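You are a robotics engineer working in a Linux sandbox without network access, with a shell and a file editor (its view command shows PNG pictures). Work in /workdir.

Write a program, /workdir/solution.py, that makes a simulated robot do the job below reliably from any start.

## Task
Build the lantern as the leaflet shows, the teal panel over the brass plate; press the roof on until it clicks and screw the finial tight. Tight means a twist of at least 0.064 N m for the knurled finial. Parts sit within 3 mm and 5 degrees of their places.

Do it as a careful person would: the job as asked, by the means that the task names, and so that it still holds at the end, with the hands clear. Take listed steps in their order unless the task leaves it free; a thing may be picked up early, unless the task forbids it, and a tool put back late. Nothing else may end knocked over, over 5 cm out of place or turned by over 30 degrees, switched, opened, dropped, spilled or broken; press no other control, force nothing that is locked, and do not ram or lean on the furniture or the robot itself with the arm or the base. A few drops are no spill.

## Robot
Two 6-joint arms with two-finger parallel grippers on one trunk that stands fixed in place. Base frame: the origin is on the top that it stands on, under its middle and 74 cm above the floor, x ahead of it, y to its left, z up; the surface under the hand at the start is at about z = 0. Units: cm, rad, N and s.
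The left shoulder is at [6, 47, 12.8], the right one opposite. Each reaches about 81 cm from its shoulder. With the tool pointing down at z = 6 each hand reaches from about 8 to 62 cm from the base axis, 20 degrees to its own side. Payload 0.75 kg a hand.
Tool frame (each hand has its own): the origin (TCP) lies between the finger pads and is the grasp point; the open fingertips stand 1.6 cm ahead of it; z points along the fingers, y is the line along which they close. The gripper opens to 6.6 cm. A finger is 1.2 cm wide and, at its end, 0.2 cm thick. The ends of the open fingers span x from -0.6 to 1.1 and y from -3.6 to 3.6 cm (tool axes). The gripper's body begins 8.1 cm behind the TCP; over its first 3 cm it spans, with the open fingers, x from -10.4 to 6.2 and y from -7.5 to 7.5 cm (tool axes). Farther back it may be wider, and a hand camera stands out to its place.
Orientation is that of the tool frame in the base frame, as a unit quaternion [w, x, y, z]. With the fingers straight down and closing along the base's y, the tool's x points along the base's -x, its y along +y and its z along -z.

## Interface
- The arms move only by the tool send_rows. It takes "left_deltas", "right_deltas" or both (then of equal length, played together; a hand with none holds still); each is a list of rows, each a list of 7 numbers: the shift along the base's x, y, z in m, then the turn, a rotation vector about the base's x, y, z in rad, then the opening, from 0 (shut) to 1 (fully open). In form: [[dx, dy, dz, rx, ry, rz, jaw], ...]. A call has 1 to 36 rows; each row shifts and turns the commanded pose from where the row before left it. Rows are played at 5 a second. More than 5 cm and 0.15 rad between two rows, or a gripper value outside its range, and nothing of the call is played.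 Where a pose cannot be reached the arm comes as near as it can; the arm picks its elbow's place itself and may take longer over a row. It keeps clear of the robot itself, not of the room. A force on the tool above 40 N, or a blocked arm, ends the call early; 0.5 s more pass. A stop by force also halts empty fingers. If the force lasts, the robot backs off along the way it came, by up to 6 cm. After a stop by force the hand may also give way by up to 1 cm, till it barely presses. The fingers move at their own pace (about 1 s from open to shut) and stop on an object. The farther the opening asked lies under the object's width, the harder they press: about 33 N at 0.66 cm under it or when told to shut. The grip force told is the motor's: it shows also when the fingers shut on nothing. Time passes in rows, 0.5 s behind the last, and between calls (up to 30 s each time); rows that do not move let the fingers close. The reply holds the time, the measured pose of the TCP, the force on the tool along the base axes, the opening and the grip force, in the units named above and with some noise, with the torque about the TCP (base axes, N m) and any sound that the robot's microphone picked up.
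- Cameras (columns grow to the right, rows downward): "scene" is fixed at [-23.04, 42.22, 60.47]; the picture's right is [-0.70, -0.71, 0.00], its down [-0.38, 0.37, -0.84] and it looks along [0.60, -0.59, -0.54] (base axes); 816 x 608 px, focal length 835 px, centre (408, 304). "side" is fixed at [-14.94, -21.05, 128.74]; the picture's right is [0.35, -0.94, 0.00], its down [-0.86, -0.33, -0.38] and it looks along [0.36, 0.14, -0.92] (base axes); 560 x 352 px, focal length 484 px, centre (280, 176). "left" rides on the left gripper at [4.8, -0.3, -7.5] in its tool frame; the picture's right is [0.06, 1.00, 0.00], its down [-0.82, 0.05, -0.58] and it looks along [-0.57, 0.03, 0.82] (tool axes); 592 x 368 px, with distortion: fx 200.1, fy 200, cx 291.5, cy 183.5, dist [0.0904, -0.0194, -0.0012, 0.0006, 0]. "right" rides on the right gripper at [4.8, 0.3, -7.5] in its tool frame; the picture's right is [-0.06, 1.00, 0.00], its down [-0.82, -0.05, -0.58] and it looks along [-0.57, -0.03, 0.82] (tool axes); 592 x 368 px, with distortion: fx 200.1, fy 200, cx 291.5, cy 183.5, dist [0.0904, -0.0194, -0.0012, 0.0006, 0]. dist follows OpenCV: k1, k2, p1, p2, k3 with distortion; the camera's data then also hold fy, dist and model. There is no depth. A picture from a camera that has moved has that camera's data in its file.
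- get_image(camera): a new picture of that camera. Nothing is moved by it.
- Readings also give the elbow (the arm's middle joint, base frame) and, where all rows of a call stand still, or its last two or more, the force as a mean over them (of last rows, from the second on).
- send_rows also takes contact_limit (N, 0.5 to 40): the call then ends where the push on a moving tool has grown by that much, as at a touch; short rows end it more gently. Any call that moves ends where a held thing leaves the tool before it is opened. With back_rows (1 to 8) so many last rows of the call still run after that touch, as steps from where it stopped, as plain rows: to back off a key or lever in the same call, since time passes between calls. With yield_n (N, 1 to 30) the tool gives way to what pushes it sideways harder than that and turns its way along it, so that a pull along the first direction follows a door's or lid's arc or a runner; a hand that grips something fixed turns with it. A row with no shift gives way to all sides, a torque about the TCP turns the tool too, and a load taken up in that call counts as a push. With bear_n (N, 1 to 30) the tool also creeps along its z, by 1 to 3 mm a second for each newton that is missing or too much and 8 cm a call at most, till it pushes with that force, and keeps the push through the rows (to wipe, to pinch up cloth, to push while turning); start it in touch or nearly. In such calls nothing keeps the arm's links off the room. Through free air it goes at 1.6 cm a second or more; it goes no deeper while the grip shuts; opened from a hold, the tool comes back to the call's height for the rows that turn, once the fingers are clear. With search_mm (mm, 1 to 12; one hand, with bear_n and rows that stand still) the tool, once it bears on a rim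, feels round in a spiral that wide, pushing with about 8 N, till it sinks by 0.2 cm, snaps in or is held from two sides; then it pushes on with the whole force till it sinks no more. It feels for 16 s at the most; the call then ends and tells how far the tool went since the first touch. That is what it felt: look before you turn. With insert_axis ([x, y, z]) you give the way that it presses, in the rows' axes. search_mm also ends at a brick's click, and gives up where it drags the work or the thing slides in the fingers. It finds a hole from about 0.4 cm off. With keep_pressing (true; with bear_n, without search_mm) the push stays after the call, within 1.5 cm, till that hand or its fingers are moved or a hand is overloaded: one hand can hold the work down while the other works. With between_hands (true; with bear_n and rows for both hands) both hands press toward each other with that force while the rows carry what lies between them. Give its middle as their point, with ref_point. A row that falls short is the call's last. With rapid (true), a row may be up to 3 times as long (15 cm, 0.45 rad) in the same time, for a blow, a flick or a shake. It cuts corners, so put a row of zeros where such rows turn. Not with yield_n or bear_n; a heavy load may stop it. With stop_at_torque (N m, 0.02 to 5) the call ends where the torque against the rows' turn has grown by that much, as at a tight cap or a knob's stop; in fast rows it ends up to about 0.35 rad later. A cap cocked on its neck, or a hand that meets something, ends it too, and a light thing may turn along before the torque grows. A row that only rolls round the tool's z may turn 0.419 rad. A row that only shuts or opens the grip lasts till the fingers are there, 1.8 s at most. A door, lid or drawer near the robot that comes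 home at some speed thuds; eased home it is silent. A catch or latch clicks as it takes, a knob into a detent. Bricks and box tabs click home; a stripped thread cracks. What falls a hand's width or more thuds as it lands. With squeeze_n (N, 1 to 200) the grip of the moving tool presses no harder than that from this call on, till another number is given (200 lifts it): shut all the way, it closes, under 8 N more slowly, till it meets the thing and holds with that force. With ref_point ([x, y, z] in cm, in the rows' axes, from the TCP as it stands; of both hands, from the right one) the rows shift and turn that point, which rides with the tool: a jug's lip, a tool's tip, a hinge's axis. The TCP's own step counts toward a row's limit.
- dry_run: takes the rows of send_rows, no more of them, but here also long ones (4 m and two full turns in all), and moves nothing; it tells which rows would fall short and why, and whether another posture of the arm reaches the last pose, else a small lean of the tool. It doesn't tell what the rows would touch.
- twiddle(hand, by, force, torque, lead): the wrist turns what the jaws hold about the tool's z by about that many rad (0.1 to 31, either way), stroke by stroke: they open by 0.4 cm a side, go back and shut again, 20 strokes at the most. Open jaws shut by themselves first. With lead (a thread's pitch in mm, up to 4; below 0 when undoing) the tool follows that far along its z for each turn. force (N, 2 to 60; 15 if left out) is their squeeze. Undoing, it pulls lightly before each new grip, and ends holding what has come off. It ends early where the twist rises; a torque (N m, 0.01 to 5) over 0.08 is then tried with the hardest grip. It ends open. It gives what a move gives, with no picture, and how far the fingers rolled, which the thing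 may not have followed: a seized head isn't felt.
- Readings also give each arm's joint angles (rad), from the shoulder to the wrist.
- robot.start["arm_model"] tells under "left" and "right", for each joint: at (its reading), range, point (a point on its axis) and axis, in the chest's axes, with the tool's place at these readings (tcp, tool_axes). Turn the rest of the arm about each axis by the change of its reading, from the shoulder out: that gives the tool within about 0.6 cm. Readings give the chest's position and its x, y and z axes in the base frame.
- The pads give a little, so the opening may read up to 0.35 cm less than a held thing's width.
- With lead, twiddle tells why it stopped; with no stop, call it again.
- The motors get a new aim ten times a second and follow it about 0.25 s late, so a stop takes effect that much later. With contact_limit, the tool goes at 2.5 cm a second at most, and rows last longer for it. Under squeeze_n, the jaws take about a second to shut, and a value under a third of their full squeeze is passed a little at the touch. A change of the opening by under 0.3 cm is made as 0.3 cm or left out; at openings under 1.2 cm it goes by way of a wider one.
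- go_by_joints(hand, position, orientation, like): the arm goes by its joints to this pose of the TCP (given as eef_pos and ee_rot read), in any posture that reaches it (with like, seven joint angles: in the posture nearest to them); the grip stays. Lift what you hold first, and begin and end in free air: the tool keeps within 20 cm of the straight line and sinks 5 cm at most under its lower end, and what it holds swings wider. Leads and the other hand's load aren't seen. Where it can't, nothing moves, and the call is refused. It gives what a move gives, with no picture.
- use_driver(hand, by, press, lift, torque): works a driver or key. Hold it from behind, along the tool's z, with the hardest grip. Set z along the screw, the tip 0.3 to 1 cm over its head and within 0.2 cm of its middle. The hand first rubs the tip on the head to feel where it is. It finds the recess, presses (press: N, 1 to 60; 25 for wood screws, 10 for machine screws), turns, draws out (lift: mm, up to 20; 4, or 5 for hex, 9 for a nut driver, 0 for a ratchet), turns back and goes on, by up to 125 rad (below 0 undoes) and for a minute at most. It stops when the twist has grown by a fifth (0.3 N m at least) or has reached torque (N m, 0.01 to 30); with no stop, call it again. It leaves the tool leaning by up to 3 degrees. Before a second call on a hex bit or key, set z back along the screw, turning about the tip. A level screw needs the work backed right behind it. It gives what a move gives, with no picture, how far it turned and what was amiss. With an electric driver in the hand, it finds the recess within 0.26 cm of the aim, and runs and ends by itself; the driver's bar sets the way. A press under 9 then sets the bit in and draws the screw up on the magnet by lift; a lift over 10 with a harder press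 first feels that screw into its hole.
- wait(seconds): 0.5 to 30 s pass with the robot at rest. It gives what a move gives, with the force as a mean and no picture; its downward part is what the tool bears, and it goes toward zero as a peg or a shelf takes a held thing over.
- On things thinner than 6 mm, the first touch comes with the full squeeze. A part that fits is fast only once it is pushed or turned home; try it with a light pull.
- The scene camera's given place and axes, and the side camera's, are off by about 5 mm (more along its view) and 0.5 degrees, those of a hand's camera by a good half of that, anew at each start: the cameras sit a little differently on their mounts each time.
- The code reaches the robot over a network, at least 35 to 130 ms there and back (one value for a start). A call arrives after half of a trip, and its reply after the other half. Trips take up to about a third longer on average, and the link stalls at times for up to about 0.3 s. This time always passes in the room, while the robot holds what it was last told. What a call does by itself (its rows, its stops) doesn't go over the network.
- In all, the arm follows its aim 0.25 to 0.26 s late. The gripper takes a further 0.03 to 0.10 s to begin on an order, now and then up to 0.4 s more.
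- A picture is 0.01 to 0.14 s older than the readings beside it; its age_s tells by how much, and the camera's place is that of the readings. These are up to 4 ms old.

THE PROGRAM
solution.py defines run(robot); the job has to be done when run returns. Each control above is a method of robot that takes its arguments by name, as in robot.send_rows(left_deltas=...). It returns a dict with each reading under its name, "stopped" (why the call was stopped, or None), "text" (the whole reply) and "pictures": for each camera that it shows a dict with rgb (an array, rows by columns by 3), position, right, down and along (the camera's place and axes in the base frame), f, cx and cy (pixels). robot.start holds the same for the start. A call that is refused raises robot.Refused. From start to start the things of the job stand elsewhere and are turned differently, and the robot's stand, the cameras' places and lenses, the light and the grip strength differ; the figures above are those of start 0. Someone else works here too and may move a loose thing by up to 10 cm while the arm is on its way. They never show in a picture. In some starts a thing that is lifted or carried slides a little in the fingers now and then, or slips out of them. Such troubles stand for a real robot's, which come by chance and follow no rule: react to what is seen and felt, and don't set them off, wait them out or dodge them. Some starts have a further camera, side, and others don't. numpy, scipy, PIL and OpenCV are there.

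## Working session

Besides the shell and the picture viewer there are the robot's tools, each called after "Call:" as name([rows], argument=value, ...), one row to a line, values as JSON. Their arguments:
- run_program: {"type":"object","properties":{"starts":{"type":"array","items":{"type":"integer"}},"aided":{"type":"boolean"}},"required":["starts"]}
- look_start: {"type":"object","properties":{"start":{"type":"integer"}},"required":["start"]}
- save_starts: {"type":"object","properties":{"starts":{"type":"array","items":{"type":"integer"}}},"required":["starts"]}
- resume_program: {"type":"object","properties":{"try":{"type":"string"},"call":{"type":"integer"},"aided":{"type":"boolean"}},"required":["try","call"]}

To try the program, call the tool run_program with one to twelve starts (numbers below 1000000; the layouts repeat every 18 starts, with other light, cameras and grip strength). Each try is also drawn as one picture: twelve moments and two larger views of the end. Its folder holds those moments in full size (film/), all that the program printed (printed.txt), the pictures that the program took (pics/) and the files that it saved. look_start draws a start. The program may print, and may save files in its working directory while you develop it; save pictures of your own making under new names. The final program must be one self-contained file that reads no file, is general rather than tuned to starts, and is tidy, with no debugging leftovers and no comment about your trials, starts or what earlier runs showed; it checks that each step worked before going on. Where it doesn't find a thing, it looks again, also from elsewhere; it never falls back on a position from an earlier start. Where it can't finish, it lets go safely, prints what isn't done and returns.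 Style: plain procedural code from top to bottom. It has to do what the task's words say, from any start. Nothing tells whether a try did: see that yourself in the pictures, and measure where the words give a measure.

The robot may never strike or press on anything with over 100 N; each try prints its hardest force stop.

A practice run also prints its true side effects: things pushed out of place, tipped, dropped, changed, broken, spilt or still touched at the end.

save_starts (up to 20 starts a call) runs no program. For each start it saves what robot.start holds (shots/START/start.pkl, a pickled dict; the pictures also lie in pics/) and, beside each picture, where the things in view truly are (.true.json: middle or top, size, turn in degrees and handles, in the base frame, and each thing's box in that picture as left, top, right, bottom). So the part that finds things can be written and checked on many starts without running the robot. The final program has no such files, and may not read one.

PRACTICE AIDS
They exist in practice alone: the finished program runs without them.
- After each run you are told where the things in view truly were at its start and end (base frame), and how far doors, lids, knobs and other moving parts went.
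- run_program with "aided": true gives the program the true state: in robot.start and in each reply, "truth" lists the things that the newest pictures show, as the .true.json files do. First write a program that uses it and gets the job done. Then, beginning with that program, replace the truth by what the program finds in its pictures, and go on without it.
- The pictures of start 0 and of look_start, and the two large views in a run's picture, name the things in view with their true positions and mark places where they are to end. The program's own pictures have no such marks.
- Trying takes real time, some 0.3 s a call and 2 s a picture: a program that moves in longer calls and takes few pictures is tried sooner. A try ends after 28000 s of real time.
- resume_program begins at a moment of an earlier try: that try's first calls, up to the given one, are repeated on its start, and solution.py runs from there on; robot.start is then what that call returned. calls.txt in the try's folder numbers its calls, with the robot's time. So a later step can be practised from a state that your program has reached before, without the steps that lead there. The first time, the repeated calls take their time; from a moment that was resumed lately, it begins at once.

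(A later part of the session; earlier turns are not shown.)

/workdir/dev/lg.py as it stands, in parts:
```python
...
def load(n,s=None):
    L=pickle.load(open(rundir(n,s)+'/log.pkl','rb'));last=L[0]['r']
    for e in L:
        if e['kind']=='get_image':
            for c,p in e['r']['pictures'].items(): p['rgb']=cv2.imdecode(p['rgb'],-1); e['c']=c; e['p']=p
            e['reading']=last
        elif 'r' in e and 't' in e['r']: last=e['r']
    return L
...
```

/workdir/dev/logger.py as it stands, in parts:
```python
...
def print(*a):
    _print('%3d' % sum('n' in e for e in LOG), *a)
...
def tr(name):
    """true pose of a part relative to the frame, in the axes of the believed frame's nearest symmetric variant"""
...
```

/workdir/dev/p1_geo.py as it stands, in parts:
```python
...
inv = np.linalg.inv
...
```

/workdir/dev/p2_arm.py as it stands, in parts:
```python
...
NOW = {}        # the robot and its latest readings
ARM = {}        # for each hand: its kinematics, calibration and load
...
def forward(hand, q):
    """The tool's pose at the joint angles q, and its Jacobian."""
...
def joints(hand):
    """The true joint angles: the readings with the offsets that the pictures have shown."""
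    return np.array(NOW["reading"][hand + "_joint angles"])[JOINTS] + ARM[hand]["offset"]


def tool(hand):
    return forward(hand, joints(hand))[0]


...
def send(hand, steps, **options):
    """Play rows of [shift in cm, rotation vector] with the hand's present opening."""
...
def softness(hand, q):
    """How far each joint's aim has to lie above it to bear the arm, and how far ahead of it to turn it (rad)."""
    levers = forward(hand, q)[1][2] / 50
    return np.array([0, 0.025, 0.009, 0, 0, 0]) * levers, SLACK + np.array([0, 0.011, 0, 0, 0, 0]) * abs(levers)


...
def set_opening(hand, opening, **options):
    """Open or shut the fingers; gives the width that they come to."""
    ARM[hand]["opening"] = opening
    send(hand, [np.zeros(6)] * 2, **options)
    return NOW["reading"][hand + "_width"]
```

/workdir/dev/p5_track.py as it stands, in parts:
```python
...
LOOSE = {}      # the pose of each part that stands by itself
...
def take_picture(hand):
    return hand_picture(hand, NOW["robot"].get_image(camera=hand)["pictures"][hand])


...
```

```bash
cd /workdir; cat dev/p5_track.py dev/p6_handle.py
```

```text
# ---------------------------------------------------------------- keeping track of the arms' errors and of the parts

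LOOSE = {}      # the pose of each part that stands by itself
FITTED = {}     # the pose on the frame of each part that is built in
SLOT = {"left": slice(0, 8), "right": slice(8, 16), **{name: slice(16 + 6 * n, 22 + 6 * n) for n, name in enumerate(SHAPES)}}
DOUBT = np.zeros((16 + 6 * len(SHAPES),) * 2)   # covariance of the joints' offsets, the cameras' tilts and the loose poses
PINCH = shift(PAD, 0, 1.0)                      # where the pads hold a part, in the tool's frame


def start_tracking():
    LOOSE.clear()
    FITTED.clear()
    DOUBT[:] = 0
    for hand in ARM:
        calibrate_camera(hand, NOW["robot"].start["pictures"][hand])
        reach = forward(hand, joints(hand))[1][:3]
        offsets = inv(np.eye(6) / np.radians(3) ** 2 + reach.T @ reach / 0.6 ** 2)     # degrees at the joints, mm at the tool
        DOUBT[SLOT[hand], SLOT[hand]] = block_diag(offsets, np.eye(2) * np.radians(0.35) ** 2)


def fresh_doubt(name):
    """How sure the pose of a part is that has just been spotted; the panels lean in their racks."""
    doubt = spread(1.5, 1.5, 0.04, 0.15, 10)
    if name in PANELS:
        doubt[3, 3] = np.radians(2.5) ** 2
    return doubt


def note_place(name, T):
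    LOOSE[name] = T
    DOUBT[SLOT[name]] = DOUBT[:, SLOT[name]] = 0
    DOUBT[SLOT[name], SLOT[name]] = fresh_doubt(name)


def solids_of(name):
    """A part's solids in its own frame; what is built in counts to the frame."""
    return SHAPES[name] + [body for part, seat in FITTED.items() if name == "frame" for body in placed(SHAPES[part], seat)]


def surroundings(name):
    """The solids of all other parts, where they are believed to be."""
    poses = {**LOOSE, **{part: LOOSE["frame"] @ seat for part, seat in FITTED.items() if name != "frame"}}
    poses.update({arm["load"]: tool(hand) @ arm["grip"] for hand, arm in ARM.items() if arm["load"]})
    return [body for part, T in poses.items() if part != name for body in placed(SHAPES[part], T)]


def sensitivity(hand, name, T):
    """How the part's pose as the hand's camera sees it depends on the tracked errors, and the noise of that view."""
    at, jacobian = forward(hand, joints(hand))
    turns = np.c_[jacobian[3:], at[:3, :2]]
    shifts = np.c_[jacobian[:3], np.cross(TIP * at[:3, 2], at[:3, :2].T).T] + np.cross(turns.T, T[:3, 3] - at[:3, 3]).T
    H = np.zeros((6, len(DOUBT)))
    H[:, SLOT[name]] = np.eye(6)
    H[:, SLOT[hand]] = -np.vstack([T[:3, :3].T @ shifts, T[:3, :3].T @ turns])
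    by_joint = H[:, SLOT[hand]][:, :6] * np.radians(0.04)
    floor = spread(0.02, 0.02, 0.03, 0.12, 0.1) if name == "frame" else spread(0.06, 0.06, 0.15, 0.6, 0.5)
    return H, by_joint @ by_joint.T + floor


def measure(hand, picture, name, guess, own_doubt):
    """Fit a loose part in the hand's picture, from a guess with this much doubt beyond the arm's."""
    H, noise = sensitivity(hand, name, guess)
    doubt = H[:, SLOT[hand]] @ DOUBT[SLOT[hand], SLOT[hand]] @ H[:, SLOT[hand]].T + noise + own_doubt
    others = surroundings(name) + (placed(RACK, guess) if name in PANELS else [])
    reach = np.sqrt(doubt[0, 0] + doubt[1, 1]) * picture["lens"]["f"] / norm(guess[:3, 3] - picture["pose"][:3, 3])
    found = fit(picture, solids_of(name), guess, doubt, others, np.clip(reach, 4, 12 if name in ("frame", "roof") else 6))
    return dict(found, doubt=doubt)


def learn(hand, picture, name, found):
    """Update the arm's errors and the part's pose from a fit. Gives the pose as the hand now sees it."""
    arm, slot, told = ARM[hand], SLOT[name], found["told"]
    H, noise = sensitivity(hand, name, LOOSE[name])
    moved = gap(LOOSE[name], found["pose"])
    evidence = (told + inv(found["doubt"])) @ moved
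    DOUBT[SLOT[hand], SLOT[hand]] += np.diag(np.radians([0.02] * 6 + [0] * 2) ** 2)
    expected = H @ DOUBT @ H.T + noise
    if evidence @ (moved - np.linalg.solve(told + inv(expected), evidence)) > 12:
        DOUBT[slot, slot] += spread(1, 1, 0, 0, 5)
        expected = H @ DOUBT @ H.T + noise
    gain, left = DOUBT @ H.T @ inv(expected), inv(told + inv(expected))
    change = gain @ left @ evidence
    DOUBT[:] -= gain @ (expected - left) @ gain.T
    for side in ARM:
        ARM[side]["offset"] = ARM[side]["offset"] + change[SLOT[side]][:6]
        tilt = step(np.r_[0, 0, 0, change[SLOT[side]][6:], 0])
        ARM[side]["mount"] = shift(z=TIP) @ tilt @ shift(z=-TIP) @ ARM[side]["mount"]
    for part in LOOSE:
        LOOSE[part] = LOOSE[part] @ step(change[SLOT[part]])
    in_camera = inv(picture["pose"]) @ found["pose"]
    picture["pose"] = tool(hand) @ arm["mount"]
    return picture["pose"] @ in_camera


def take_picture(hand):
    return hand_picture(hand, NOW["robot"].get_image(camera=hand)["pictures"][hand])


def follow(hand, picture, name, share=0.8):
    """The part's pose if the picture shows it about where it was last seen, else None."""
    if name not in LOOSE:
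        return None
    found = measure(hand, picture, name, LOOSE[name], DOUBT[SLOT[name], SLOT[name]] + spread(0.25, 0.25, 0, 0, 1.5))
    return learn(hand, picture, name, found) if found["share"] > share and found["shown"] > 0.25 else None


def spot(hand, picture, name):
    """The part's pose if the picture shows it anywhere, else None."""
    guesses = search(picture, name, [0 if name == "frame" else MAT])
    fits = [(measure(hand, picture, name, T, fresh_doubt(name)), T) for T in guesses]
    fits = [(found, T) for found, T in fits if found["share"] > 0.78 and found["shown"] > 0.55]
    if not fits:
        return None
    found, guess = max(fits, key=lambda pair: pair[0]["share"] + 0.2 * pair[0]["shown"])
    note_place(name, upright(*found["pose"][:2, 3], guess[2, 3], yaw_of(found["pose"])))
    return learn(hand, picture, name, found)


def see(hand, picture, name):
    seen = follow(hand, picture, name)
    return spot(hand, picture, name) if seen is None else seen


def see_load(hand, picture):
    """Measure how the held part sits in the fingers, where it may have slid down; tells whether it is seen there."""
    arm = ARM[hand]
    name, pinch = arm["load"], tool(hand) @ PINCH
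    solids = placed(SHAPES[name], inv(PINCH) @ arm["gripped"])
    doubt = np.diag(np.r_[0.2, 0.002, 0.2, np.radians([0.02, 2, 3 if name == "roof" else 0.02])] ** 2)
    fits = [fit(picture, solids, pinch @ shift(z=slid), doubt, surroundings(name), 4) for slid in (0, 0.45, 0.9)]
    found = max(fits, key=lambda f: f["share"] - 0.03 * abs(gap(pinch, f["pose"])[2]))
    if found["share"] > 0.45:
        arm["grip"] = inv(tool(hand)) @ found["pose"] @ inv(PINCH) @ arm["gripped"]
    return found["share"] > 0.45


# ---------------------------------------------------------------- finding, taking and carrying

SIDE = {"left": 1, "right": -1}
LOOKOUTS = [(20, 22), (33, 22), (20, 32), (33, 32), (20, 12), (33, 12), (20, 2), (30, 2), (20, 42), (33, 42)]
WORK_PLACE = np.array([19.0, 1.0])


def raised(T, height):
    return shift(z=height) @ T


def heading(T):
    """The yaw of a tool pose that points down."""
    return yaw_of(T @ turn(y=180))


def other(hand):
    return "left" if hand == "right" else "right"


def travel(hand, goal):
    """Go to goal over everything that stands on the table."""
    arm, here = ARM[hand], tool(hand)
    hanging = apply(arm["grip"], SHAPES[arm["load"]][0]["corners"])[:, 2].max() if arm["load"] else 0
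    clear = max([POST_TOP] + [body["corners"][:, 2].max() for body in surroundings(arm["load"])]) + max(TIP, hanging) + 1.2
    over = [raised(T, clear - T[2, 3]) for T in (here, goal) if T[2, 3] < clear - 0.3]
    if move(hand, *(over if norm((goal - here)[:2, 3]) > 1.5 else []), goal, pace=4.0):
        raise Trouble(f"the {hand} arm was stopped on its way")


def park(hand):
    if SIDE[hand] * tool(hand)[1, 3] < 24:
        travel(hand, pointing_down(24, 30 * SIDE[hand], 24, -45 * SIDE[hand]))


def best_reached(hand, goals, headroom, yaw=0.0):
    """Of the goals that the hand reaches, also from above, the one whose heading is nearest to yaw; else None."""
    goals = sorted(goals, key=lambda T: abs(wrap(heading(T) - yaw)))
    return next((T for T in goals if all(posture(hand, raised(T, up)) is not None for up in (0, headroom))), None)


def look_around(hand, name):
    """Look for a part from one lookout after another, the nearest to where it was last seen first."""
    views = [pointing_down(x, y * SIDE[hand], 24, -90 * SIDE[hand]) for x, y in LOOKOUTS]
    if name in LOOSE:
        last = LOOSE.pop(name) if name != "frame" else LOOSE[name]
        views.sort(key=lambda T: norm((T - last)[:2, 3]))
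    park(other(hand))
    for view in views:
        if posture(hand, view) is not None:
            travel(hand, view)
            picture = take_picture(hand)
            for part in PANELS if name in PANELS else ():
                if part != name and part not in LOOSE and part not in FITTED:
                    spot(hand, picture, part)
            if spot(hand, picture, name) is not None:
                return True
    return False


def find(name, hand):
    """Find a part, with this hand first. Gives the hand that is nearer to it."""
    if not (look_around(hand, name) or look_around(other(hand), name)):
        raise Trouble(f"the {name} isn't to be found")
    return nearer_hand(name)


def nearer_hand(name):
    return "left" if LOOSE[name][1, 3] > 0 else "right"


def grasps(name):
    """Tool poses, in the part's own frame, by which it can be held; the opening to come with, and its width."""
    pads = shift(x=-PAD)
    if name == "frame":
        return [upright(3.3 * x, 3.3 * y, 0) @ pointing_down(0, 0, 8.6, yaw) @ pads
                for x in (-1, 1) for y in (-1, 1) for yaw in (0, 90, 180, 270)], 3.2, 1.4
    if name in PANELS:
        return [pointing_down(0, 0, PANEL_HEIGHT - 1.2, yaw) @ pads for yaw in (0, 180)], 2.4, 0.3
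    if name == "roof":
        return [pointing_down(0, 0, 3.0 + TIP, yaw) @ pads for yaw in (0, 90, 180, 270)], 4.4, 2.2
    straight = [turn(z=yaw - yaw_of(LOOSE[name])) for yaw in (0, 45, -45)]
    if name == "candle":
        return [T @ pointing_down(0, 0, 4.5) @ pads for T in straight], 6.0, 3.8
    return [T @ pointing_down(0, 0, 0.25 + TIP) @ shift(x=-0.15) for T in straight], 4.4, 2.2


def choose_grasp(hand, name):
    """The best grasp of the part for this hand, in the part's frame, or None."""
    T, choices = LOOSE[name], grasps(name)[0]
    if name == "frame":
        shoulder = ARM[hand]["points"][0]
        nearest = min(norm(apply(T, G[:3, 3]) - shoulder) for G in choices)
        choices = [G for G in choices if norm(apply(T, G[:3, 3]) - shoulder) < nearest + 1]
    goal = best_reached(hand, [T @ G for G in choices], 4, -90 * SIDE[hand] if name in PANELS else 0)
    return None if goal is None else inv(T) @ goal


def holding(hand):
    """Whether the fingers are as far apart as the held part is wide."""
    return abs(NOW["reading"][hand + "_width"] + 0.1 - grasps(ARM[hand]["load"])[2]) < 0.17


def line_up(hand, name, grasp):
    """Bring the open hand over the grasp by sight. Gives the part's pose as the hand sees it, or None if it has gone."""
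    height = {"frame": 3.8, "finial": 3.6, "candle": 4.4, "roof": 3.0}.get(name, 4.1)
    travel(hand, raised(LOOSE[name] @ grasp @ shift(y=3.5 if name in PANELS else 0), height + 1))
    for turns in range(5):
        picture = take_picture(hand)
        seen = follow(hand, picture, name, 0.55 if name in PANELS and turns else 0.7)
        if seen is None:
            spot(hand, picture, name)
            return None
        error = world_gap(tool(hand), raised(seen @ grasp, height))
        if turns and norm(error[:2]) < 0.15 and abs(error[2]) < 0.5 and norm(error[3:]) < 0.03:
            return seen
        move(hand, raised(seen @ grasp, height))
    return seen


def take(name, hand):
    """Find a part and grip it where it stands. Gives the hand that holds it."""
    for attempt in range(6):
        if name not in LOOSE or attempt % 2:
            find(name, hand)
        hand = nearer_hand(name)
        grasp = choose_grasp(hand, name)
        if grasp is None:
            raise Trouble(f"the {name} is out of reach")
        park(other(hand))
        ARM[hand]["opening"] = grasps(name)[1]
        seen = line_up(hand, name, grasp)
        if seen is None:
            continue
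        note(what='lined', name=name, err=world_gap(tool(hand), seen @ grasp))
        settle(hand, seen @ grasp, within=0.1, tries=2, pace=1.5)
        off = gap(tool(hand) @ PINCH, seen @ grasp @ PINCH)
        print(name, 'grasp off', off[:3].round(2), np.degrees(off[3:]).round(1))
        if norm(off[:3]) < 0.5:
            set_opening(hand, 0)
            off *= [1, 0, 1, 0, 1, name == "roof"]
            grip = PINCH @ step(off) @ inv(PINCH) @ inv(grasp)
            ARM[hand].update(load=name, gripped=grip, grip=grip)
            print('  width', NOW["reading"][hand + "_width"])
            if holding(hand):
                return hand
        let_go(hand, grasps(name)[1])
    raise Trouble(f"the {name} can't be gripped")


def let_go(hand, opening, rise=4.5):
    """Open the fingers and draw them up."""
    if abs(ARM[hand]["lag"]).max() > 0.008:
        move(hand, tool(hand))
    set_opening(hand, opening)
    ARM[hand]["load"] = None
    move(hand, raised(tool(hand), rise), pace=1.5)
```

```bash
cd /workdir; cat dev/p7_job.py dev/logger.py dev/build.sh dev/resume.py dev/lg.py
```

```text
# ---------------------------------------------------------------- the leaflet's steps

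def look_at_frame(hand, away):
    """Look at the frame from the hand's own side. Gives the picture and the frame's pose in it, or None."""
    park(other(hand))
    x, y = LOOSE["frame"][:2, 3]
    ARM[hand]["opening"] = FULL_OPENING
    travel(hand, pointing_down(x, y + SIDE[hand] * away, 13, -90 * SIDE[hand]))
    picture = take_picture(hand)
    return picture, see(hand, picture, "frame")


def set_frame():
    """Stand the frame where both hands reach it, with a corner toward the robot."""
    for _ in range(4):
        hand = take("frame", "right")
        start = tool(hand) @ ARM[hand]["grip"]
        goal = upright(*WORK_PLACE, 0, yaw_of(start) + wrap(45 - yaw_of(start), 90))
        down = goal @ inv(ARM[hand]["grip"])
        move(hand, raised(tool(hand), 2.2), pace=1.0)
        move(hand, raised(down, 2.2), pace=2.0)
        kept = holding(hand)
        settle(hand, down, within=0.15, tries=2, pace=0.8)
        let_go(hand, 3.2)
        note_place("frame", goal)
        if look_at_frame(hand, 11)[1] is None:
            find("frame", hand)
        print('frame at', LOOSE["frame"][:3, 3].round(2), yaw_of(LOOSE["frame"]).round(1), kept)
        if norm(LOOSE["frame"][:2, 3] - WORK_PLACE) < 2 and abs(wrap(yaw_of(LOOSE["frame"]) - 45, 90)) < 15:
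            return hand
    raise Trouble("the frame can't be set down within reach")


def plate_scores(picture, frame):
    """For each side of the base that faces the camera: how much yellower and brighter its middle is than its ends."""
    scores = {}
    for side in range(4):
        T = frame @ turn(z=90 * side) @ shift(0, -4.5, 0.75)
        middle, ends = (apply(T, [(x, 0, z) for x in xs for z in (-0.1, 0.1)]) for xs in ((-1, -0.5, 0, 0.5, 1), (-3, -2.4, 2.4, 3)))
        pixels = project(picture, np.vstack([middle, ends]))
        if apply(inv(T), picture["pose"][:3, 3])[1] < -3 and sample(picture["clear"], pixels).min() > 0.99:
            yellow = -sample(picture["tones"], pixels)[:, 1]
            scores[side] = np.median(yellow[:len(middle)]) - np.median(yellow[len(middle):])
    return scores


def find_plate(hand):
    """Look at the frame's base from the sides. Gives the turn from the frame's -y side to the one with the brass plate."""
    for hand, away in [(h, away) for away in (11, 15, 7) for h in (hand, other(hand))]:
        picture, seen = look_at_frame(hand, away)
        scores = {} if seen is None else plate_scores(picture, seen)
        print('plate', hand, {k: round(float(v), 2) for k, v in scores.items()})
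        if scores and max(scores.values()) > 0.1:
            return turn(z=90 * max(scores, key=scores.get))
    raise Trouble("the brass plate isn't to be seen")


def hover(hand, place, within, looks=6):
    """Bring the held part to a place over the frame by sight. Gives the frame's pose as the hand sees it."""
    for turns in range(looks):
        picture = take_picture(hand)
        held = see_load(hand, picture)
        frame = follow(hand, picture, "frame")
        if frame is None:
            raise Trouble("frame lost")
        error = gap(frame @ place, tool(hand) @ ARM[hand]["grip"])
        print('  hover', held, error[:3].round(2), np.degrees(error[3:]).round(1), 'grip', ARM[hand]["grip"][:3, 3].round(2), tr(ARM[hand]["load"]))
        if norm(error[:2] / within) < 1 and abs(error[2]) < 0.2 and norm(error[3:]) < 0.02:
            break
        if turns < looks - 1:
            carry(hand, frame @ place, pace=1.5, free=True)
    return frame


def carry(hand, *places, pace, free=False):
    """Move the held part through the places. Gives how far off the last one it ends, in its own axes."""
    move(hand, *(T @ inv(ARM[hand]["grip"]) for T in places), pace=pace, free=free)
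    return gap(places[-1], tool(hand) @ ARM[hand]["grip"])


def choose_seat(hand, seats, headroom, yaw=0.0):
    frame, grip = LOOSE["frame"], ARM[hand]["grip"]
    goal = best_reached(hand, [frame @ seat @ inv(grip) for seat in seats], headroom, yaw)
    return inv(frame) @ goal @ grip


def fit_candle():
    hand = take("candle", "right")
    del LOOSE["candle"]
    own = yaw_of(tool(hand) @ ARM[hand]["grip"]) - heading(tool(hand))
    seat = choose_seat(hand, [upright(0, 0, FLOOR, yaw + own) for yaw in (0, 90, 180, 270)], 10, 20)
    travel(hand, LOOSE["frame"] @ raised(seat, 9.5) @ inv(ARM[hand]["grip"]))
    hover(hand, raised(seat, 9.2), 0.3)
    for i in range(3):
        carry(hand, LOOSE["frame"] @ raised(seat, 0.9), pace=1.5, free=True)
        frame = hover(hand, raised(seat, 0.9), 0.12)
        off = carry(hand, frame @ seat, pace=0.4)
        take_picture(hand)
        print('  down', off[:3].round(2), NOW["reading"][hand + "_contact_force"], tr('candle'))
        if off[2] < 0.2:
            break
    FITTED["candle"] = seat
    let_go(hand, 5.0, 8)
    take_picture(hand)
    print('  end', tr('candle'))


def fit_panel(name, side):
    hand = take(name, "left")
    del LOOSE[name]
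    move(hand, raised(tool(hand), 2.5), pace=0.8)
    seat = choose_seat(hand, [side @ upright(0, -GROOVE, FLOOR, yaw) for yaw in (0, 180)], 9)
    near = np.sign(ARM[hand]["grip"][0, 0])     # which end of the panel is under the camera

    def tilted(lean, inward, depth):
        corner = shift(x=near * PANEL_WIDTH / 2)
        return seat @ shift(-near * inward, 0, POST_TOP - FLOOR - depth) @ corner @ turn(y=near * lean) @ inv(corner)

    travel(hand, LOOSE["frame"] @ tilted(8, 0.2, -1.2) @ inv(ARM[hand]["grip"]))
    frame = hover(hand, tilted(8, 0.2, -0.5), (0.2, 0.1))
    for T in (tilted(8, 0.2, 0.45), tilted(8, -0.15, 0.5), tilted(0, -0.05, 2.0)):
        off = carry(hand, frame @ T, pace=0.4)
        take_picture(hand)
        print('  entry', off[:3].round(2), NOW["reading"][hand + "_contact_force"], tr(name))
    if off[2] > 0.7:
        raise Trouble('stuck')
    off = carry(hand, frame @ seat, pace=0.8)
    take_picture(hand)
    print('  down', off[:3].round(2), NOW["reading"][hand + "_contact_force"], tr(name))
    FITTED[name] = seat
    let_go(hand, 1.8)
    see(hand, take_picture(hand), "frame")
    print('  end', tr(name))


def fit_roof():
    hand = take("roof", "right")
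    del LOOSE["roof"]
    seat = choose_seat(hand, [upright(0, 0, POST_TOP - 0.6, yaw) for yaw in (0, 90, 180, 270)], 3, 20)
    aside = shift(*(LOOSE["frame"] @ seat @ inv(ARM[hand]["grip"]))[:3, 1] * 11)
    aside[:3, 3] *= np.sign(aside[1, 3]) * SIDE[hand]
    place = inv(LOOSE["frame"]) @ aside @ LOOSE["frame"] @ raised(seat, 1.6)
    travel(hand, LOOSE["frame"] @ place @ inv(ARM[hand]["grip"]))
    frame = hover(hand, place, 0.5)
    settle(hand, frame @ raised(seat, 1.2) @ inv(ARM[hand]["grip"]))
    take_picture(hand)
    print('  over', tr('roof'))
    off = carry(hand, frame @ seat, pace=0.4)
    take_picture(hand)
    print('  down', off[:3].round(2), NOW["reading"][hand + "_contact_force"], tr('roof'))
    for force in (20, 26, 30, 30):
        send(hand, [np.zeros(6)] * 10, bear_n=force)
        take_picture(hand)
        print('  press', gap(frame @ seat, tool(hand) @ ARM[hand]["grip"])[:3], NOW["reading"][hand + "_contact_force"], tr('roof'))
        if "heard" in NOW["reading"]["text"]:
            break
    FITTED["roof"] = seat
    let_go(hand, 4.0)
    take_picture(hand)
    print('  end', tr('roof'))


def fit_finial():
    hand = take("finial", "right")
    del LOOSE["finial"]
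    own = yaw_of(tool(hand) @ ARM[hand]["grip"]) - heading(tool(hand))
    seat = choose_seat(hand, [FITTED["roof"] @ upright(0, 0, COLLAR_TOP, yaw + own) for yaw in (0, 90, 180, 270)], 3, 20)
    travel(hand, LOOSE["frame"] @ raised(seat, 2.0) @ inv(ARM[hand]["grip"]))
    for i in range(6):
        frame = hover(hand, raised(seat, 1.3), 0.08)
        off = carry(hand, frame @ raised(seat, 0.6), pace=0.25)
        take_picture(hand)
        print('  down', off[:3].round(2), NOW["reading"][hand + "_contact_force"], tr('finial'))
        if off[2] < 0.25:
            break
    send(hand, [np.zeros(6)])
    take_picture(hand)


def run(robot):
    set_up_arms(robot)
    start_tracking()
    for hand in ARM:
        see(hand, hand_picture(hand, robot.start["pictures"][hand]), "frame")
    front = find_plate(set_frame())
    fit_candle()
    for n, name in enumerate(PANELS):
        fit_panel(name, front @ turn(z=90 * n))
    fit_roof()
    fit_finial()




# ---- practice logger (not part of the final program)
import pickle as _pk, time as _tm, traceback as _tb, copy as _cp
LOG = []
def note(**k):
    LOG.append(dict(kind='note', **k))
def _state():
    return _cp.deepcopy(dict(ARM=ARM, LOOSE=LOOSE, FITTED=FITTED, DOUBT=DOUBT))
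class _Logged:
    def __init__(s, r):
        s._r = r; s.start = r.start; s.Refused = r.Refused; s.n = 0
        LOG.append(dict(kind='start', r=r.start))
    def __getattr__(s, name):
        def call(**k):
            st = _state()
            r = getattr(s._r, name)(**k); s.n += 1
            rr = dict(r)
            if name == 'get_image':
                rr['pictures'] = {c: {**p, 'rgb': cv2.imencode('.png', p['rgb'])[1]} for c, p in r['pictures'].items()}
            LOG.append(dict(kind=name, args=k, r=rr, n=s.n, state=st, where=[f.name for f in _tb.extract_stack()[:-1]][-6:]))
            if r.get('stopped'): print('   [call %d %s stopped: %s]' % (s.n, name, r['stopped']))
            for l in r['text'].split('\n'):
                if name != 'get_image' and not l.startswith(('left', 'right', 't:', 'chest')): print('   [call %d: %s]' % (s.n, l))
            return r
        return call
_print = print
def print(*a):
    _print('%3d' % sum('n' in e for e in LOG), *a)
_run = run
def run(robot):
    t0 = _tm.time()
    np.set_printoptions(precision=2, suppress=True, linewidth=200)
    try:
        _run(_Logged(robot))
    except Exception:
        _tb.print_exc(file=__import__('sys').stdout)
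    finally:
        print('real %.0f s, cpu %.0f s' % (_tm.time() - t0, _tm.process_time()))
        _pk.dump(LOG, open('log.pkl', 'wb'))
_KEY = dict(frame='lantern frame', candle='battery candle', roof='lantern roof', finial='knurled finial', **{n: n + ' lantern panel' for n in PANELS})
def tr(name):
    """true pose of a part relative to the frame, in the axes of the believed frame's nearest symmetric variant"""
    e = next((e for e in LOG[::-1] if e.get('kind') == 'get_image'), None)
    T = {n: t for t in (e['r'].get('truth', []) if e else []) for n, k in _KEY.items() if t['name'] == k}
    if name not in T or 'frame' not in T: return ''
    f, t = T['frame'], T[name]
    p = apply(inv(upright(*f['centre'][:2], 0, f['yaw'])), t['centre'])
    return 'T(%.2f %.2f) z%s y%d t%d F%s %d t%d' % (p[0], p[1], t['foot_top_z'][0], wrap(t['yaw'] - f['yaw'], 90), t['tilt'], f['centre'][:2], f['yaw'], f['tilt'])
cd /workdir; cat dev/p[0-9]_*.py $@ dev/logger.py > solution.py; python -m py_compile solution.py
# usage: resume.py run start call experiment.py : builds solution.py that goes on after that call; experiment defines exp(robot)
import sys,base64,os; sys.path.insert(0,'/workdir/dev')
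from lg import *
L=load(int(sys.argv[1]),sys.argv[2]); n=int(sys.argv[3])
st=entry(L,n+1)['state']
last=[e['r'] for e in L if e.get('n',0)<=n and 'r' in e and 't' in e['r']][-1]
last={k:v for k,v in last.items() if k not in('pictures','truth')}
blob=base64.b64encode(pickle.dumps((st,last))).decode()
open('/workdir/tmp/res_part.py','w').write(open(sys.argv[4]).read()+'''
def run(robot):
    import pickle,base64
    st,last=pickle.loads(base64.b64decode(%r))
    for k in ('ARM','LOOSE','FITTED'): globals()[k].update(st[k])
    DOUBT[:]=st['DOUBT']; NOW.update(st.get('NOW',{})); NOW.update(robot=robot,reading=robot.start if 't' in robot.start else last)
    exp(robot)
'''%blob)
os.system('sh /workdir/dev/build.sh tmp/res_part.py')
# helpers to load practice logs
import pickle,glob,sys,types,numpy as np,cv2
np.set_printoptions(precision=2,suppress=True,linewidth=220)
def rundir(n,s=None):
    if n<0: return sorted(glob.glob('/workdir/runs/*'))[n]
    return sorted(glob.glob('/workdir/runs/%03d_start%s'%(n,'*' if s is None else s)))[0]
def load(n,s=None):
    L=pickle.load(open(rundir(n,s)+'/log.pkl','rb'));last=L[0]['r']
    for e in L:
        if e['kind']=='get_image':
            for c,p in e['r']['pictures'].items(): p['rgb']=cv2.imdecode(p['rgb'],-1); e['c']=c; e['p']=p
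            e['reading']=last
        elif 'r' in e and 't' in e['r']: last=e['r']
    return L
class Fake:
    def __init__(s,start): s.start=start
def src(*names):
    return ''.join(open('/workdir/dev/'+n).read() for n in names)
def grid(ims,cols,out):
    h=max(i.shape[0] for i in ims);w=max(i.shape[1] for i in ims)
    M=np.zeros((h*((len(ims)+cols-1)//cols),w*cols,3),np.uint8)
    for k,i in enumerate(ims): M[k//cols*h:k//cols*h+i.shape[0],k%cols*w:k%cols*w+i.shape[1]]=i if i.ndim==3 else i[...,None]
    cv2.imwrite(out,M[...,::-1])
def restore(G,e):
    """put the program's state as it was before the call of entry e"""
    import copy
    st=copy.deepcopy(e['state'])
    for k in ('ARM','LOOSE','FITTED'): G[k].clear(); G[k].update(st[k])
    G['DOUBT'][:]=st['DOUBT']
    G['NOW']['reading']=e['reading']
def entry(L,n): return next(e for e in L if e.get('n')==n)
```

```bash
cd /workdir; tail -22 runs/014_start3/printed.txt; tail -8 runs/014_start3/calls.txt | cut -c1-200; grep -n -i "twiddle" -A3 runs/012*/printed.txt runs/013*/printed.txt | head -20; ls runs
```

```text
145   entry [0.01 0.05 0.09] [-0.6, -1.8, 0.9] T(-3.47 0.03) z7.7 y1 t0 F[19.5, 1.2] 49 t0
147   down [-0.   -0.02 -0.04] [2.5, -13.0, 7.7] T(-3.41 0.01) z1.6 y0 t0 F[19.5, 1.2] 50 t0
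150   end T(-3.41 0.01) z1.6 y0 t0 F[19.5, 1.2] 50 t0
163 roof grasp off [-0.02  0.07 -0.12] [-0.1 -0.2 -0.1]
164   width 2.09
166   hover True [-0.33  0.11  0.02] [-0.2 -0.1 -0.4] grip [ 0.25 -0.    4.44] T(-0.06 -11.28) z10.5 y0 t0 F[19.5, 1.2] 50 t0
171   over T(-0.06 0.08) z9.9 y0 t1 F[19.5, 1.2] 50 t0
173   down [-0.01  0.    0.32] [0.7, 2.6, 3.1] T(0.08 0.06) z9.1 y0 t0 F[19.5, 1.2] 50 t0
175   press [ 0.12 -0.61  0.27] [1.3, 3.7, 23.2] T(0.22 0.05) z9.0 y0 t2 F[19.6, 1.4] 50 t1
176    [call 176: heard: snap]
177   press [ 0.14 -0.67  0.21] [-2.1, -1.5, 27.4] T(0.22 0.05) z9.0 y0 t2 F[19.6, 1.4] 50 t2
180   end T(0.00 0.00) z9.0 y0 t0 F[19.5, 1.3] 50 t0
218 finial grasp off [ 0.07 -0.09 -0.  ] [ 0.1 -0.1  0. ]
219   width 2.09
221   hover True [-0.19 -0.08  1.04] [ 0.1 -0.2 -0.2] grip [ 0.29 -0.    1.76] T(-0.08 -0.06) z15.5 y5 t0 F[19.5, 1.3] 50 t0
223   hover True [ 0.11 -0.02 -0.31] [-0.2  0.1  0.1] grip [ 0.26 -0.    1.78] T(0.14 -0.01) z14.2 y5 t1 F[19.5, 1.3] 50 t0
225   hover True [ 0.21 -0.02 -0.64] [-0.3  1.1  0. ] grip [ 0.08 -0.    2.05] T(0.14 -0.01) z14.1 y5 t1 F[19.5, 1.3] 50 t0
227   hover True [ 0.11 -0.18  0.06] [-0.1 -0.7  0. ] grip [ 0.08 -0.    2.06] T(-0.09 -0.21) z14.8 y5 t1 F[19.5, 1.3] 50 t0
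229   hover True [-0.17  0.03  0.54] [ 0.3 -0.7  0.1] grip [ 0.3  -0.    1.75] T(-0.14 0.01) z15.0 y5 t0 F[19.5, 1.3] 50 t0
231   hover True [ 0.19  0.   -0.33] [-0.1  0.6 -0.2] grip [ 0.08 -0.    2.02] T(0.08 0.06) z14.4 y5 t1 F[19.5, 1.3] 50 t0
233   down [ 0.09 -0.04  0.12] [2.1, 5.9, 2.1] T(-0.08 -0.06) z14.1 y5 t0 F[19.5, 1.3] 50 t0
235 real 227 s, cpu 25 s
228 339.2 s send_rows
229 339.2 s get_image
230 341.1 s send_rows
231 341.1 s get_image
232 343.1 s send_rows
233 343.2 s get_image
234 344.0 s send_rows
235 344.1 s get_image
runs/012_start7/printed.txt:80:215    [call 215 twiddle stopped: the arm has no room for the strokes]
runs/012_start7/printed.txt-81-215    [call 215: fingers rolled: 2.147]
runs/012_start7/printed.txt-82-215    [call 215: strokes: 5]
runs/012_start7/printed.txt-83-215    [call 215: stopped: the arm has no room for the strokes]
runs/012_start7/printed.txt:84:216   twiddle [0.84 1.69 1.08] [-0.1, 4.4, -0.1] T(0.02 1.24) z14.1 y-27 t7 F[14.0, 2.5] -75 t7
runs/012_start7/printed.txt:85:217    [call 217 twiddle stopped: the grip shut on nothing]
runs/012_start7/printed.txt-86-217    [call 217: fingers rolled: 0.0]
runs/012_start7/printed.txt-87-217    [call 217: strokes: 0]
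runs/012_start7/printed.txt-88-217    [call 217: stopped: the grip shut on nothing]
runs/012_start7/printed.txt:89:218   twiddle [0.92 1.37 1.03] [-2.0, -4.6, -2.5] T(0.02 0.10) z13.9 y-14 t0 F[13.4, 2.5] -77 t0
runs/012_start7/printed.txt:90:219    [call 219 twiddle stopped: the jaws are shut, and hold nothing]
runs/012_start7/printed.txt-91-219    [call 219: fingers rolled: 0.0]
runs/012_start7/printed.txt-92-219    [call 219: strokes: 0]
runs/012_start7/printed.txt-93-219    [call 219: stopped: the jaws are shut, and hold nothing]
runs/012_start7/printed.txt:94:220   twiddle [0.88 1.35 0.93] [-0.5, -4.0, -1.4] T(0.02 0.10) z13.9 y-14 t0 F[13.4, 2.5] -77 t0
runs/012_start7/printed.txt-95-224 real 269 s, cpu 22 s
002_start2
003_start2
004_start9
005_start10
006_start10
007_start9
008_start0
009_start1
009_start2
009_start3
009_start4
009_start5
009_start6
009_start7
009_start8
010_start1
010_start7
011_start7
012_start7
013_start7
014_start1
014_start3
```

```bash
cd /workdir; cat > tmp/exp.py <<'E'
def st(tag, hand='right'):
    take_picture(hand)
    r = NOW["reading"]
    print(tag, 'tool', (inv(LOOSE["frame"]) @ tool(hand))[:3, 3].round(2), 'F', r[hand + "_contact_force"], 'M', r[hand + "_moment"], 'w', r[hand + "_width"], 'q6', r[hand + "_joint angles"][6], tr('finial'))
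def exp(robot):
    hand = 'right'
    st('start')
    send(hand, [np.zeros(6)] * 5, bear_n=3)
    st('bear')
    for i in range(4):
        NOW["reading"] = robot.twiddle(hand=hand, by=6.28, lead=1.0, torque=0.07)
        st('tw')
        if NOW["reading"]["stopped"]: break
E
python dev/resume.py 14 3 234 tmp/exp.py
```

```text
(no output)
```

Call:
resume_program(try="014_start3", call=234, aided=true)

```text
start 3: the program ran to its end; ended at 398 s after 5 calls; force stops 0; side effects: none; picture: runs/015_start3/film.png
truly, at the start (base frame, cm): lantern frame middle [32.4, 1.4, 4.8], turned 88.0 degrees; teal lantern panel middle [37.1, 24.1, 4.5], turned -92.0 degrees; pink lantern panel middle [26.8, 24.5, 4.5], turned -92.0 degrees; brown lantern panel middle [41.8, 23.9, 4.5], turned -92.0 degrees; gold lantern panel middle [31.8, 24.3, 4.5], turned -92.0 degrees; battery candle middle [30.0, -17.1, 3.9], turned -91.0 degrees; lantern roof middle [39.9, -24.3, 3.2], turned -91.0 degrees; knurled finial middle [29.3, -26.1, 2.1], turned -91.0 degrees; panel tray middle [34.5, 24.2, 0.9], turned -92.0 degrees; lantern tray middle [35.4, -23.2, 0.6], turned -91.0 degrees; fretwork lantern leaflet middle [61.1, 14.3, 13.3], turned -91.0 degrees; pink t-shirt middle [31.5, 60.7, 2.2], its own corners (two of the hem, then the upper outer ends) [[33.8, 55.6, 0.3], [30.9, 61.1, 0.2], [37.7, 63.9, 0.1], [20.0, 56.3, 0.2]], the middle of its top edge [28.0, 65.2, 0.2], 22% lying open
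truly, at the end (base frame, cm): lantern frame middle [19.5, 1.4, 4.8], turned 48.0 degrees; teal lantern panel middle [22.0, -0.8, 5.6], turned 48.0 degrees; pink lantern panel middle [21.7, 3.9, 5.6], turned -41.0 degrees; brown lantern panel middle [16.9, 3.7, 5.6], turned 48.0 degrees; gold lantern panel middle [17.2, -1.1, 5.6], turned -42.0 degrees; battery candle middle [19.5, 1.4, 5.0], turned -43.0 degrees; lantern roof middle [19.4, 1.4, 11.6], turned -42.0 degrees; knurled finial middle [19.4, 1.4, 15.4], turned 157.0 degrees; panel tray middle [34.5, 24.2, 0.9], turned -92.0 degrees; lantern tray middle [35.4, -23.2, 0.6], turned -91.0 degrees; pink t-shirt middle [31.5, 60.7, 2.2], its own corners (two of the hem, then the upper outer ends) [[33.8, 55.6, 0.3], [30.9, 61.1, 0.2], [37.7, 63.9, 0.1], [20.0, 56.3, 0.2]], the middle of its top edge [28.0, 65.2, 0.2], 22% lying open; fretwork lantern leaflet middle [61.1, 14.3, 13.3], turned -91.0 degrees
  1 start tool [ 0.16 -0.06 15.92] F [1.5, 3.9, 0.3] M [0.0, 0.0, 0.0] w 2.09 q6 0.375 T(-0.08 -0.06) z14.1 y5 t0 F[19.5, 1.3] 50 t0
  3 bear tool [ 0.24 -0.02 15.68] F [3.7, 8.9, 6.2] M [-0.27, 0.1, -0.01] w 2.09 q6 0.375 T(-0.06 0.08) z13.9 y5 t0 F[19.6, 1.3] 50 t0
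  4    [call 4 twiddle stopped: the force on the tool changed by as much as was asked; the commanded pose is now the measured one]
  4    [call 4: stopped: the force on the tool changed by as much as was asked; the commanded pose is now the measured one]
  4    [call 4: fingers rolled: 2.967]
  4    [call 4: strokes: 4]
  5 tw tool [-0.18 -0.12 20.72] F [-1.4, -9.4, -6.4] M [0.33, -0.01, 0.09] w 6.6 q6 2.704 T(-0.07 0.07) z13.9 y19 t0 F[19.5, 1.4] 48 t0
  5 real 26 s, cpu 1 s
```

```bash
cd /workdir; cat runs/015_start3/calls.txt | tail -7; python - <<'E'
import sys; sys.path.insert(0,'dev')
from lg import *
L=load(15,3)
for e in L:
    if e['kind']=='twiddle': print(e['r']['text']); print(e['r'].keys())
    if e['kind']=='get_image': print([t for t in e['r']['truth'] if 'finial' in t['name']])
E
ls runs/015_start3/ runs/015_start3/film runs/015_start3/pics
```

```text
233 343.2 s get_image
234 344.0 s send_rows
235 344.1 s get_image
236 345.8 s send_rows
237 345.8 s get_image
238 397.6 s twiddle
239 397.7 s get_image
[{'name': 'knurled finial', 'centre': [19.5, 1.2, 15.7], 'size': [2.2, 2.2, 3.1], 'yaw': -35.0, 'tilt': 0, 'foot_top_z': [14.1, 17.3]}]
[{'name': 'knurled finial', 'centre': [19.5, 1.3, 15.5], 'size': [2.2, 2.2, 3.1], 'yaw': -35.0, 'tilt': 0, 'foot_top_z': [13.9, 17.0]}]
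t: 397.6
left_eef_pos: [24.44, 29.85, 24.39]
left_ee_rot: [0.008, 0.38, 0.925, -0.007]
left_contact_force: [1.1, 0.6, -0.6]
left_moment: [-0.02, -0.01, -0.02]
left_width: 1.78
left_grasp_force: 0.1
left_joint angles: [0.744, -0.367, 0.0, 1.89, 0.009, 1.599, -0.037]
left_elbow: [2.19, 50.51, 42.91]
right_eef_pos: [19.14, 1.79, 20.96]
right_ee_rot: [-0.006, 0.641, 0.767, 0.027]
right_contact_force: [-1.4, -9.4, -6.4]
right_moment: [0.33, -0.01, 0.09]
right_width: 6.6
right_grasp_force: 0.0
right_joint angles: [1.312, 0.51, 0.0, 0.901, -0.012, 1.677, 2.704]
right_elbow: [11.09, -27.81, 36.09]
chest position: [0.01, 0.0, 12.81]
chest axes: [[1.0, 0.0, 0.0], [0.0, 1.0, 0.0], [0.0, 0.0, 1.0]]
stopped: the force on the tool changed by as much as was asked; the commanded pose is now the measured one
fingers rolled: 2.967
strokes: 4
dict_keys(['stopped', 'text', 't', 'left_eef_pos', 'left_ee_rot', 'left_contact_force', 'left_moment', 'left_width', 'left_grasp_force', 'left_joint angles', 'left_elbow', 'right_eef_pos', 'right_ee_rot', 'right_contact_force', 'right_moment', 'right_width', 'right_grasp_force', 'right_joint angles', 'right_elbow', 'chest position', 'chest axes', 'fingers rolled', 'strokes', 'truth', 'pictures'])
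[{'name': 'knurled finial', 'centre': [19.4, 1.4, 15.4], 'size': [2.2, 2.2, 3.1], 'yaw': 157.0, 'tilt': 0, 'foot_top_z': [13.9, 17.0]}]
runs/015_start3/:
calls.txt
film
film.png
log.pkl
pics
printed.txt
solution.py

runs/015_start3/film:
00_0s.png
01_18s.png
02_45s.png
03_67s.png
04_90s.png
05_117s.png
06_140s.png
07_174s.png
08_205s.png
09_249s.png
10_317s.png
11_398s.png

runs/015_start3/pics:
271_right.json
271_right.png
273_right.json
273_right.png
276_right.json
276_right.png
```

View /workdir/runs/015_start3/film.png

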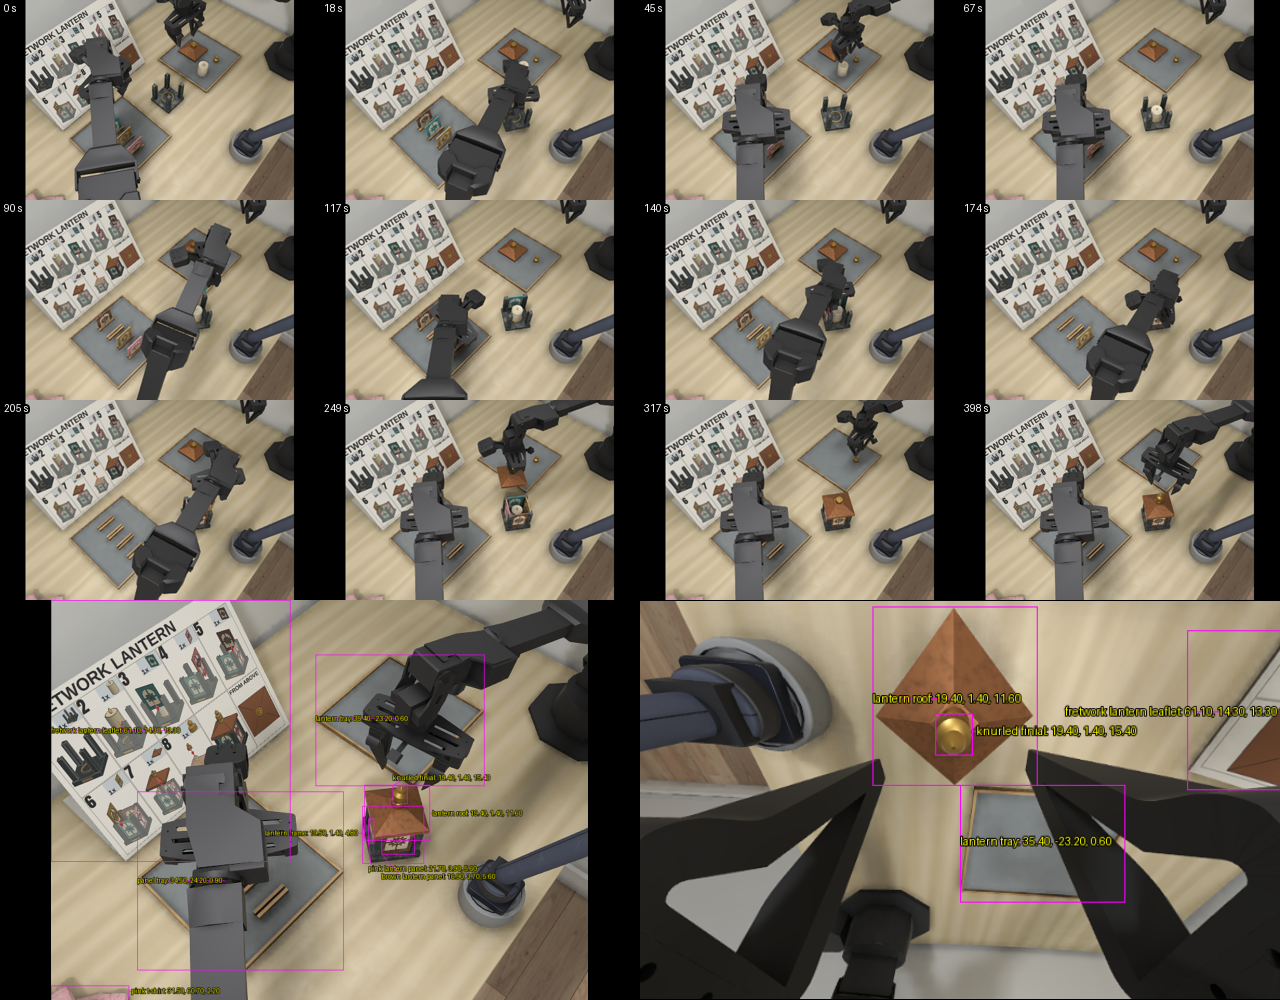

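```bash
cd /workdir; cat > tmp/exp.py <<'E'
def st(tag, hand='right'):
    take_picture(hand)
    r = NOW["reading"]
    print(tag, 'tool', (inv(LOOSE["frame"]) @ tool(hand))[:3, 3].round(2), 'F', r[hand + "_contact_force"], 'M', r[hand + "_moment"][2], 'w', r[hand + "_width"], 'q6', r[hand + "_joint angles"][6], tr('finial'))
def roll(hand, angle, rate, **options):
    arm = ARM[hand]
    q = joints(hand)
    axis = forward(hand, q - arm["offset"] + softness(hand, q)[0] + arm["lag"])[0][:3, 2]
    n = int(abs(angle) / rate) + 1
    return send(hand, [np.r_[0, 0, 0, axis * angle / n]] * n, **options)
def exp(robot):
    hand = 'right'
    print(ARM[hand]['range'][5])
    st('start')
    send(hand, [np.zeros(6)] * 5, bear_n=3)
    st('bear')
    roll(hand, 2.2, 0.145, bear_n=3)
    st('roll')
    for i in range(5):
        set_opening(hand, 3.2)
        st('open')
        roll(hand, -2.5 - NOW["reading"][hand + "_joint angles"][6], 0.145)
        st('back')
        set_opening(hand, 0)
        s = roll(hand, 5.0, 0.145, bear_n=3, stop_at_torque=0.1)
        st('roll')
        if s: break
E
python dev/resume.py 14 3 234 tmp/exp.py
```

```text
(no output)
```

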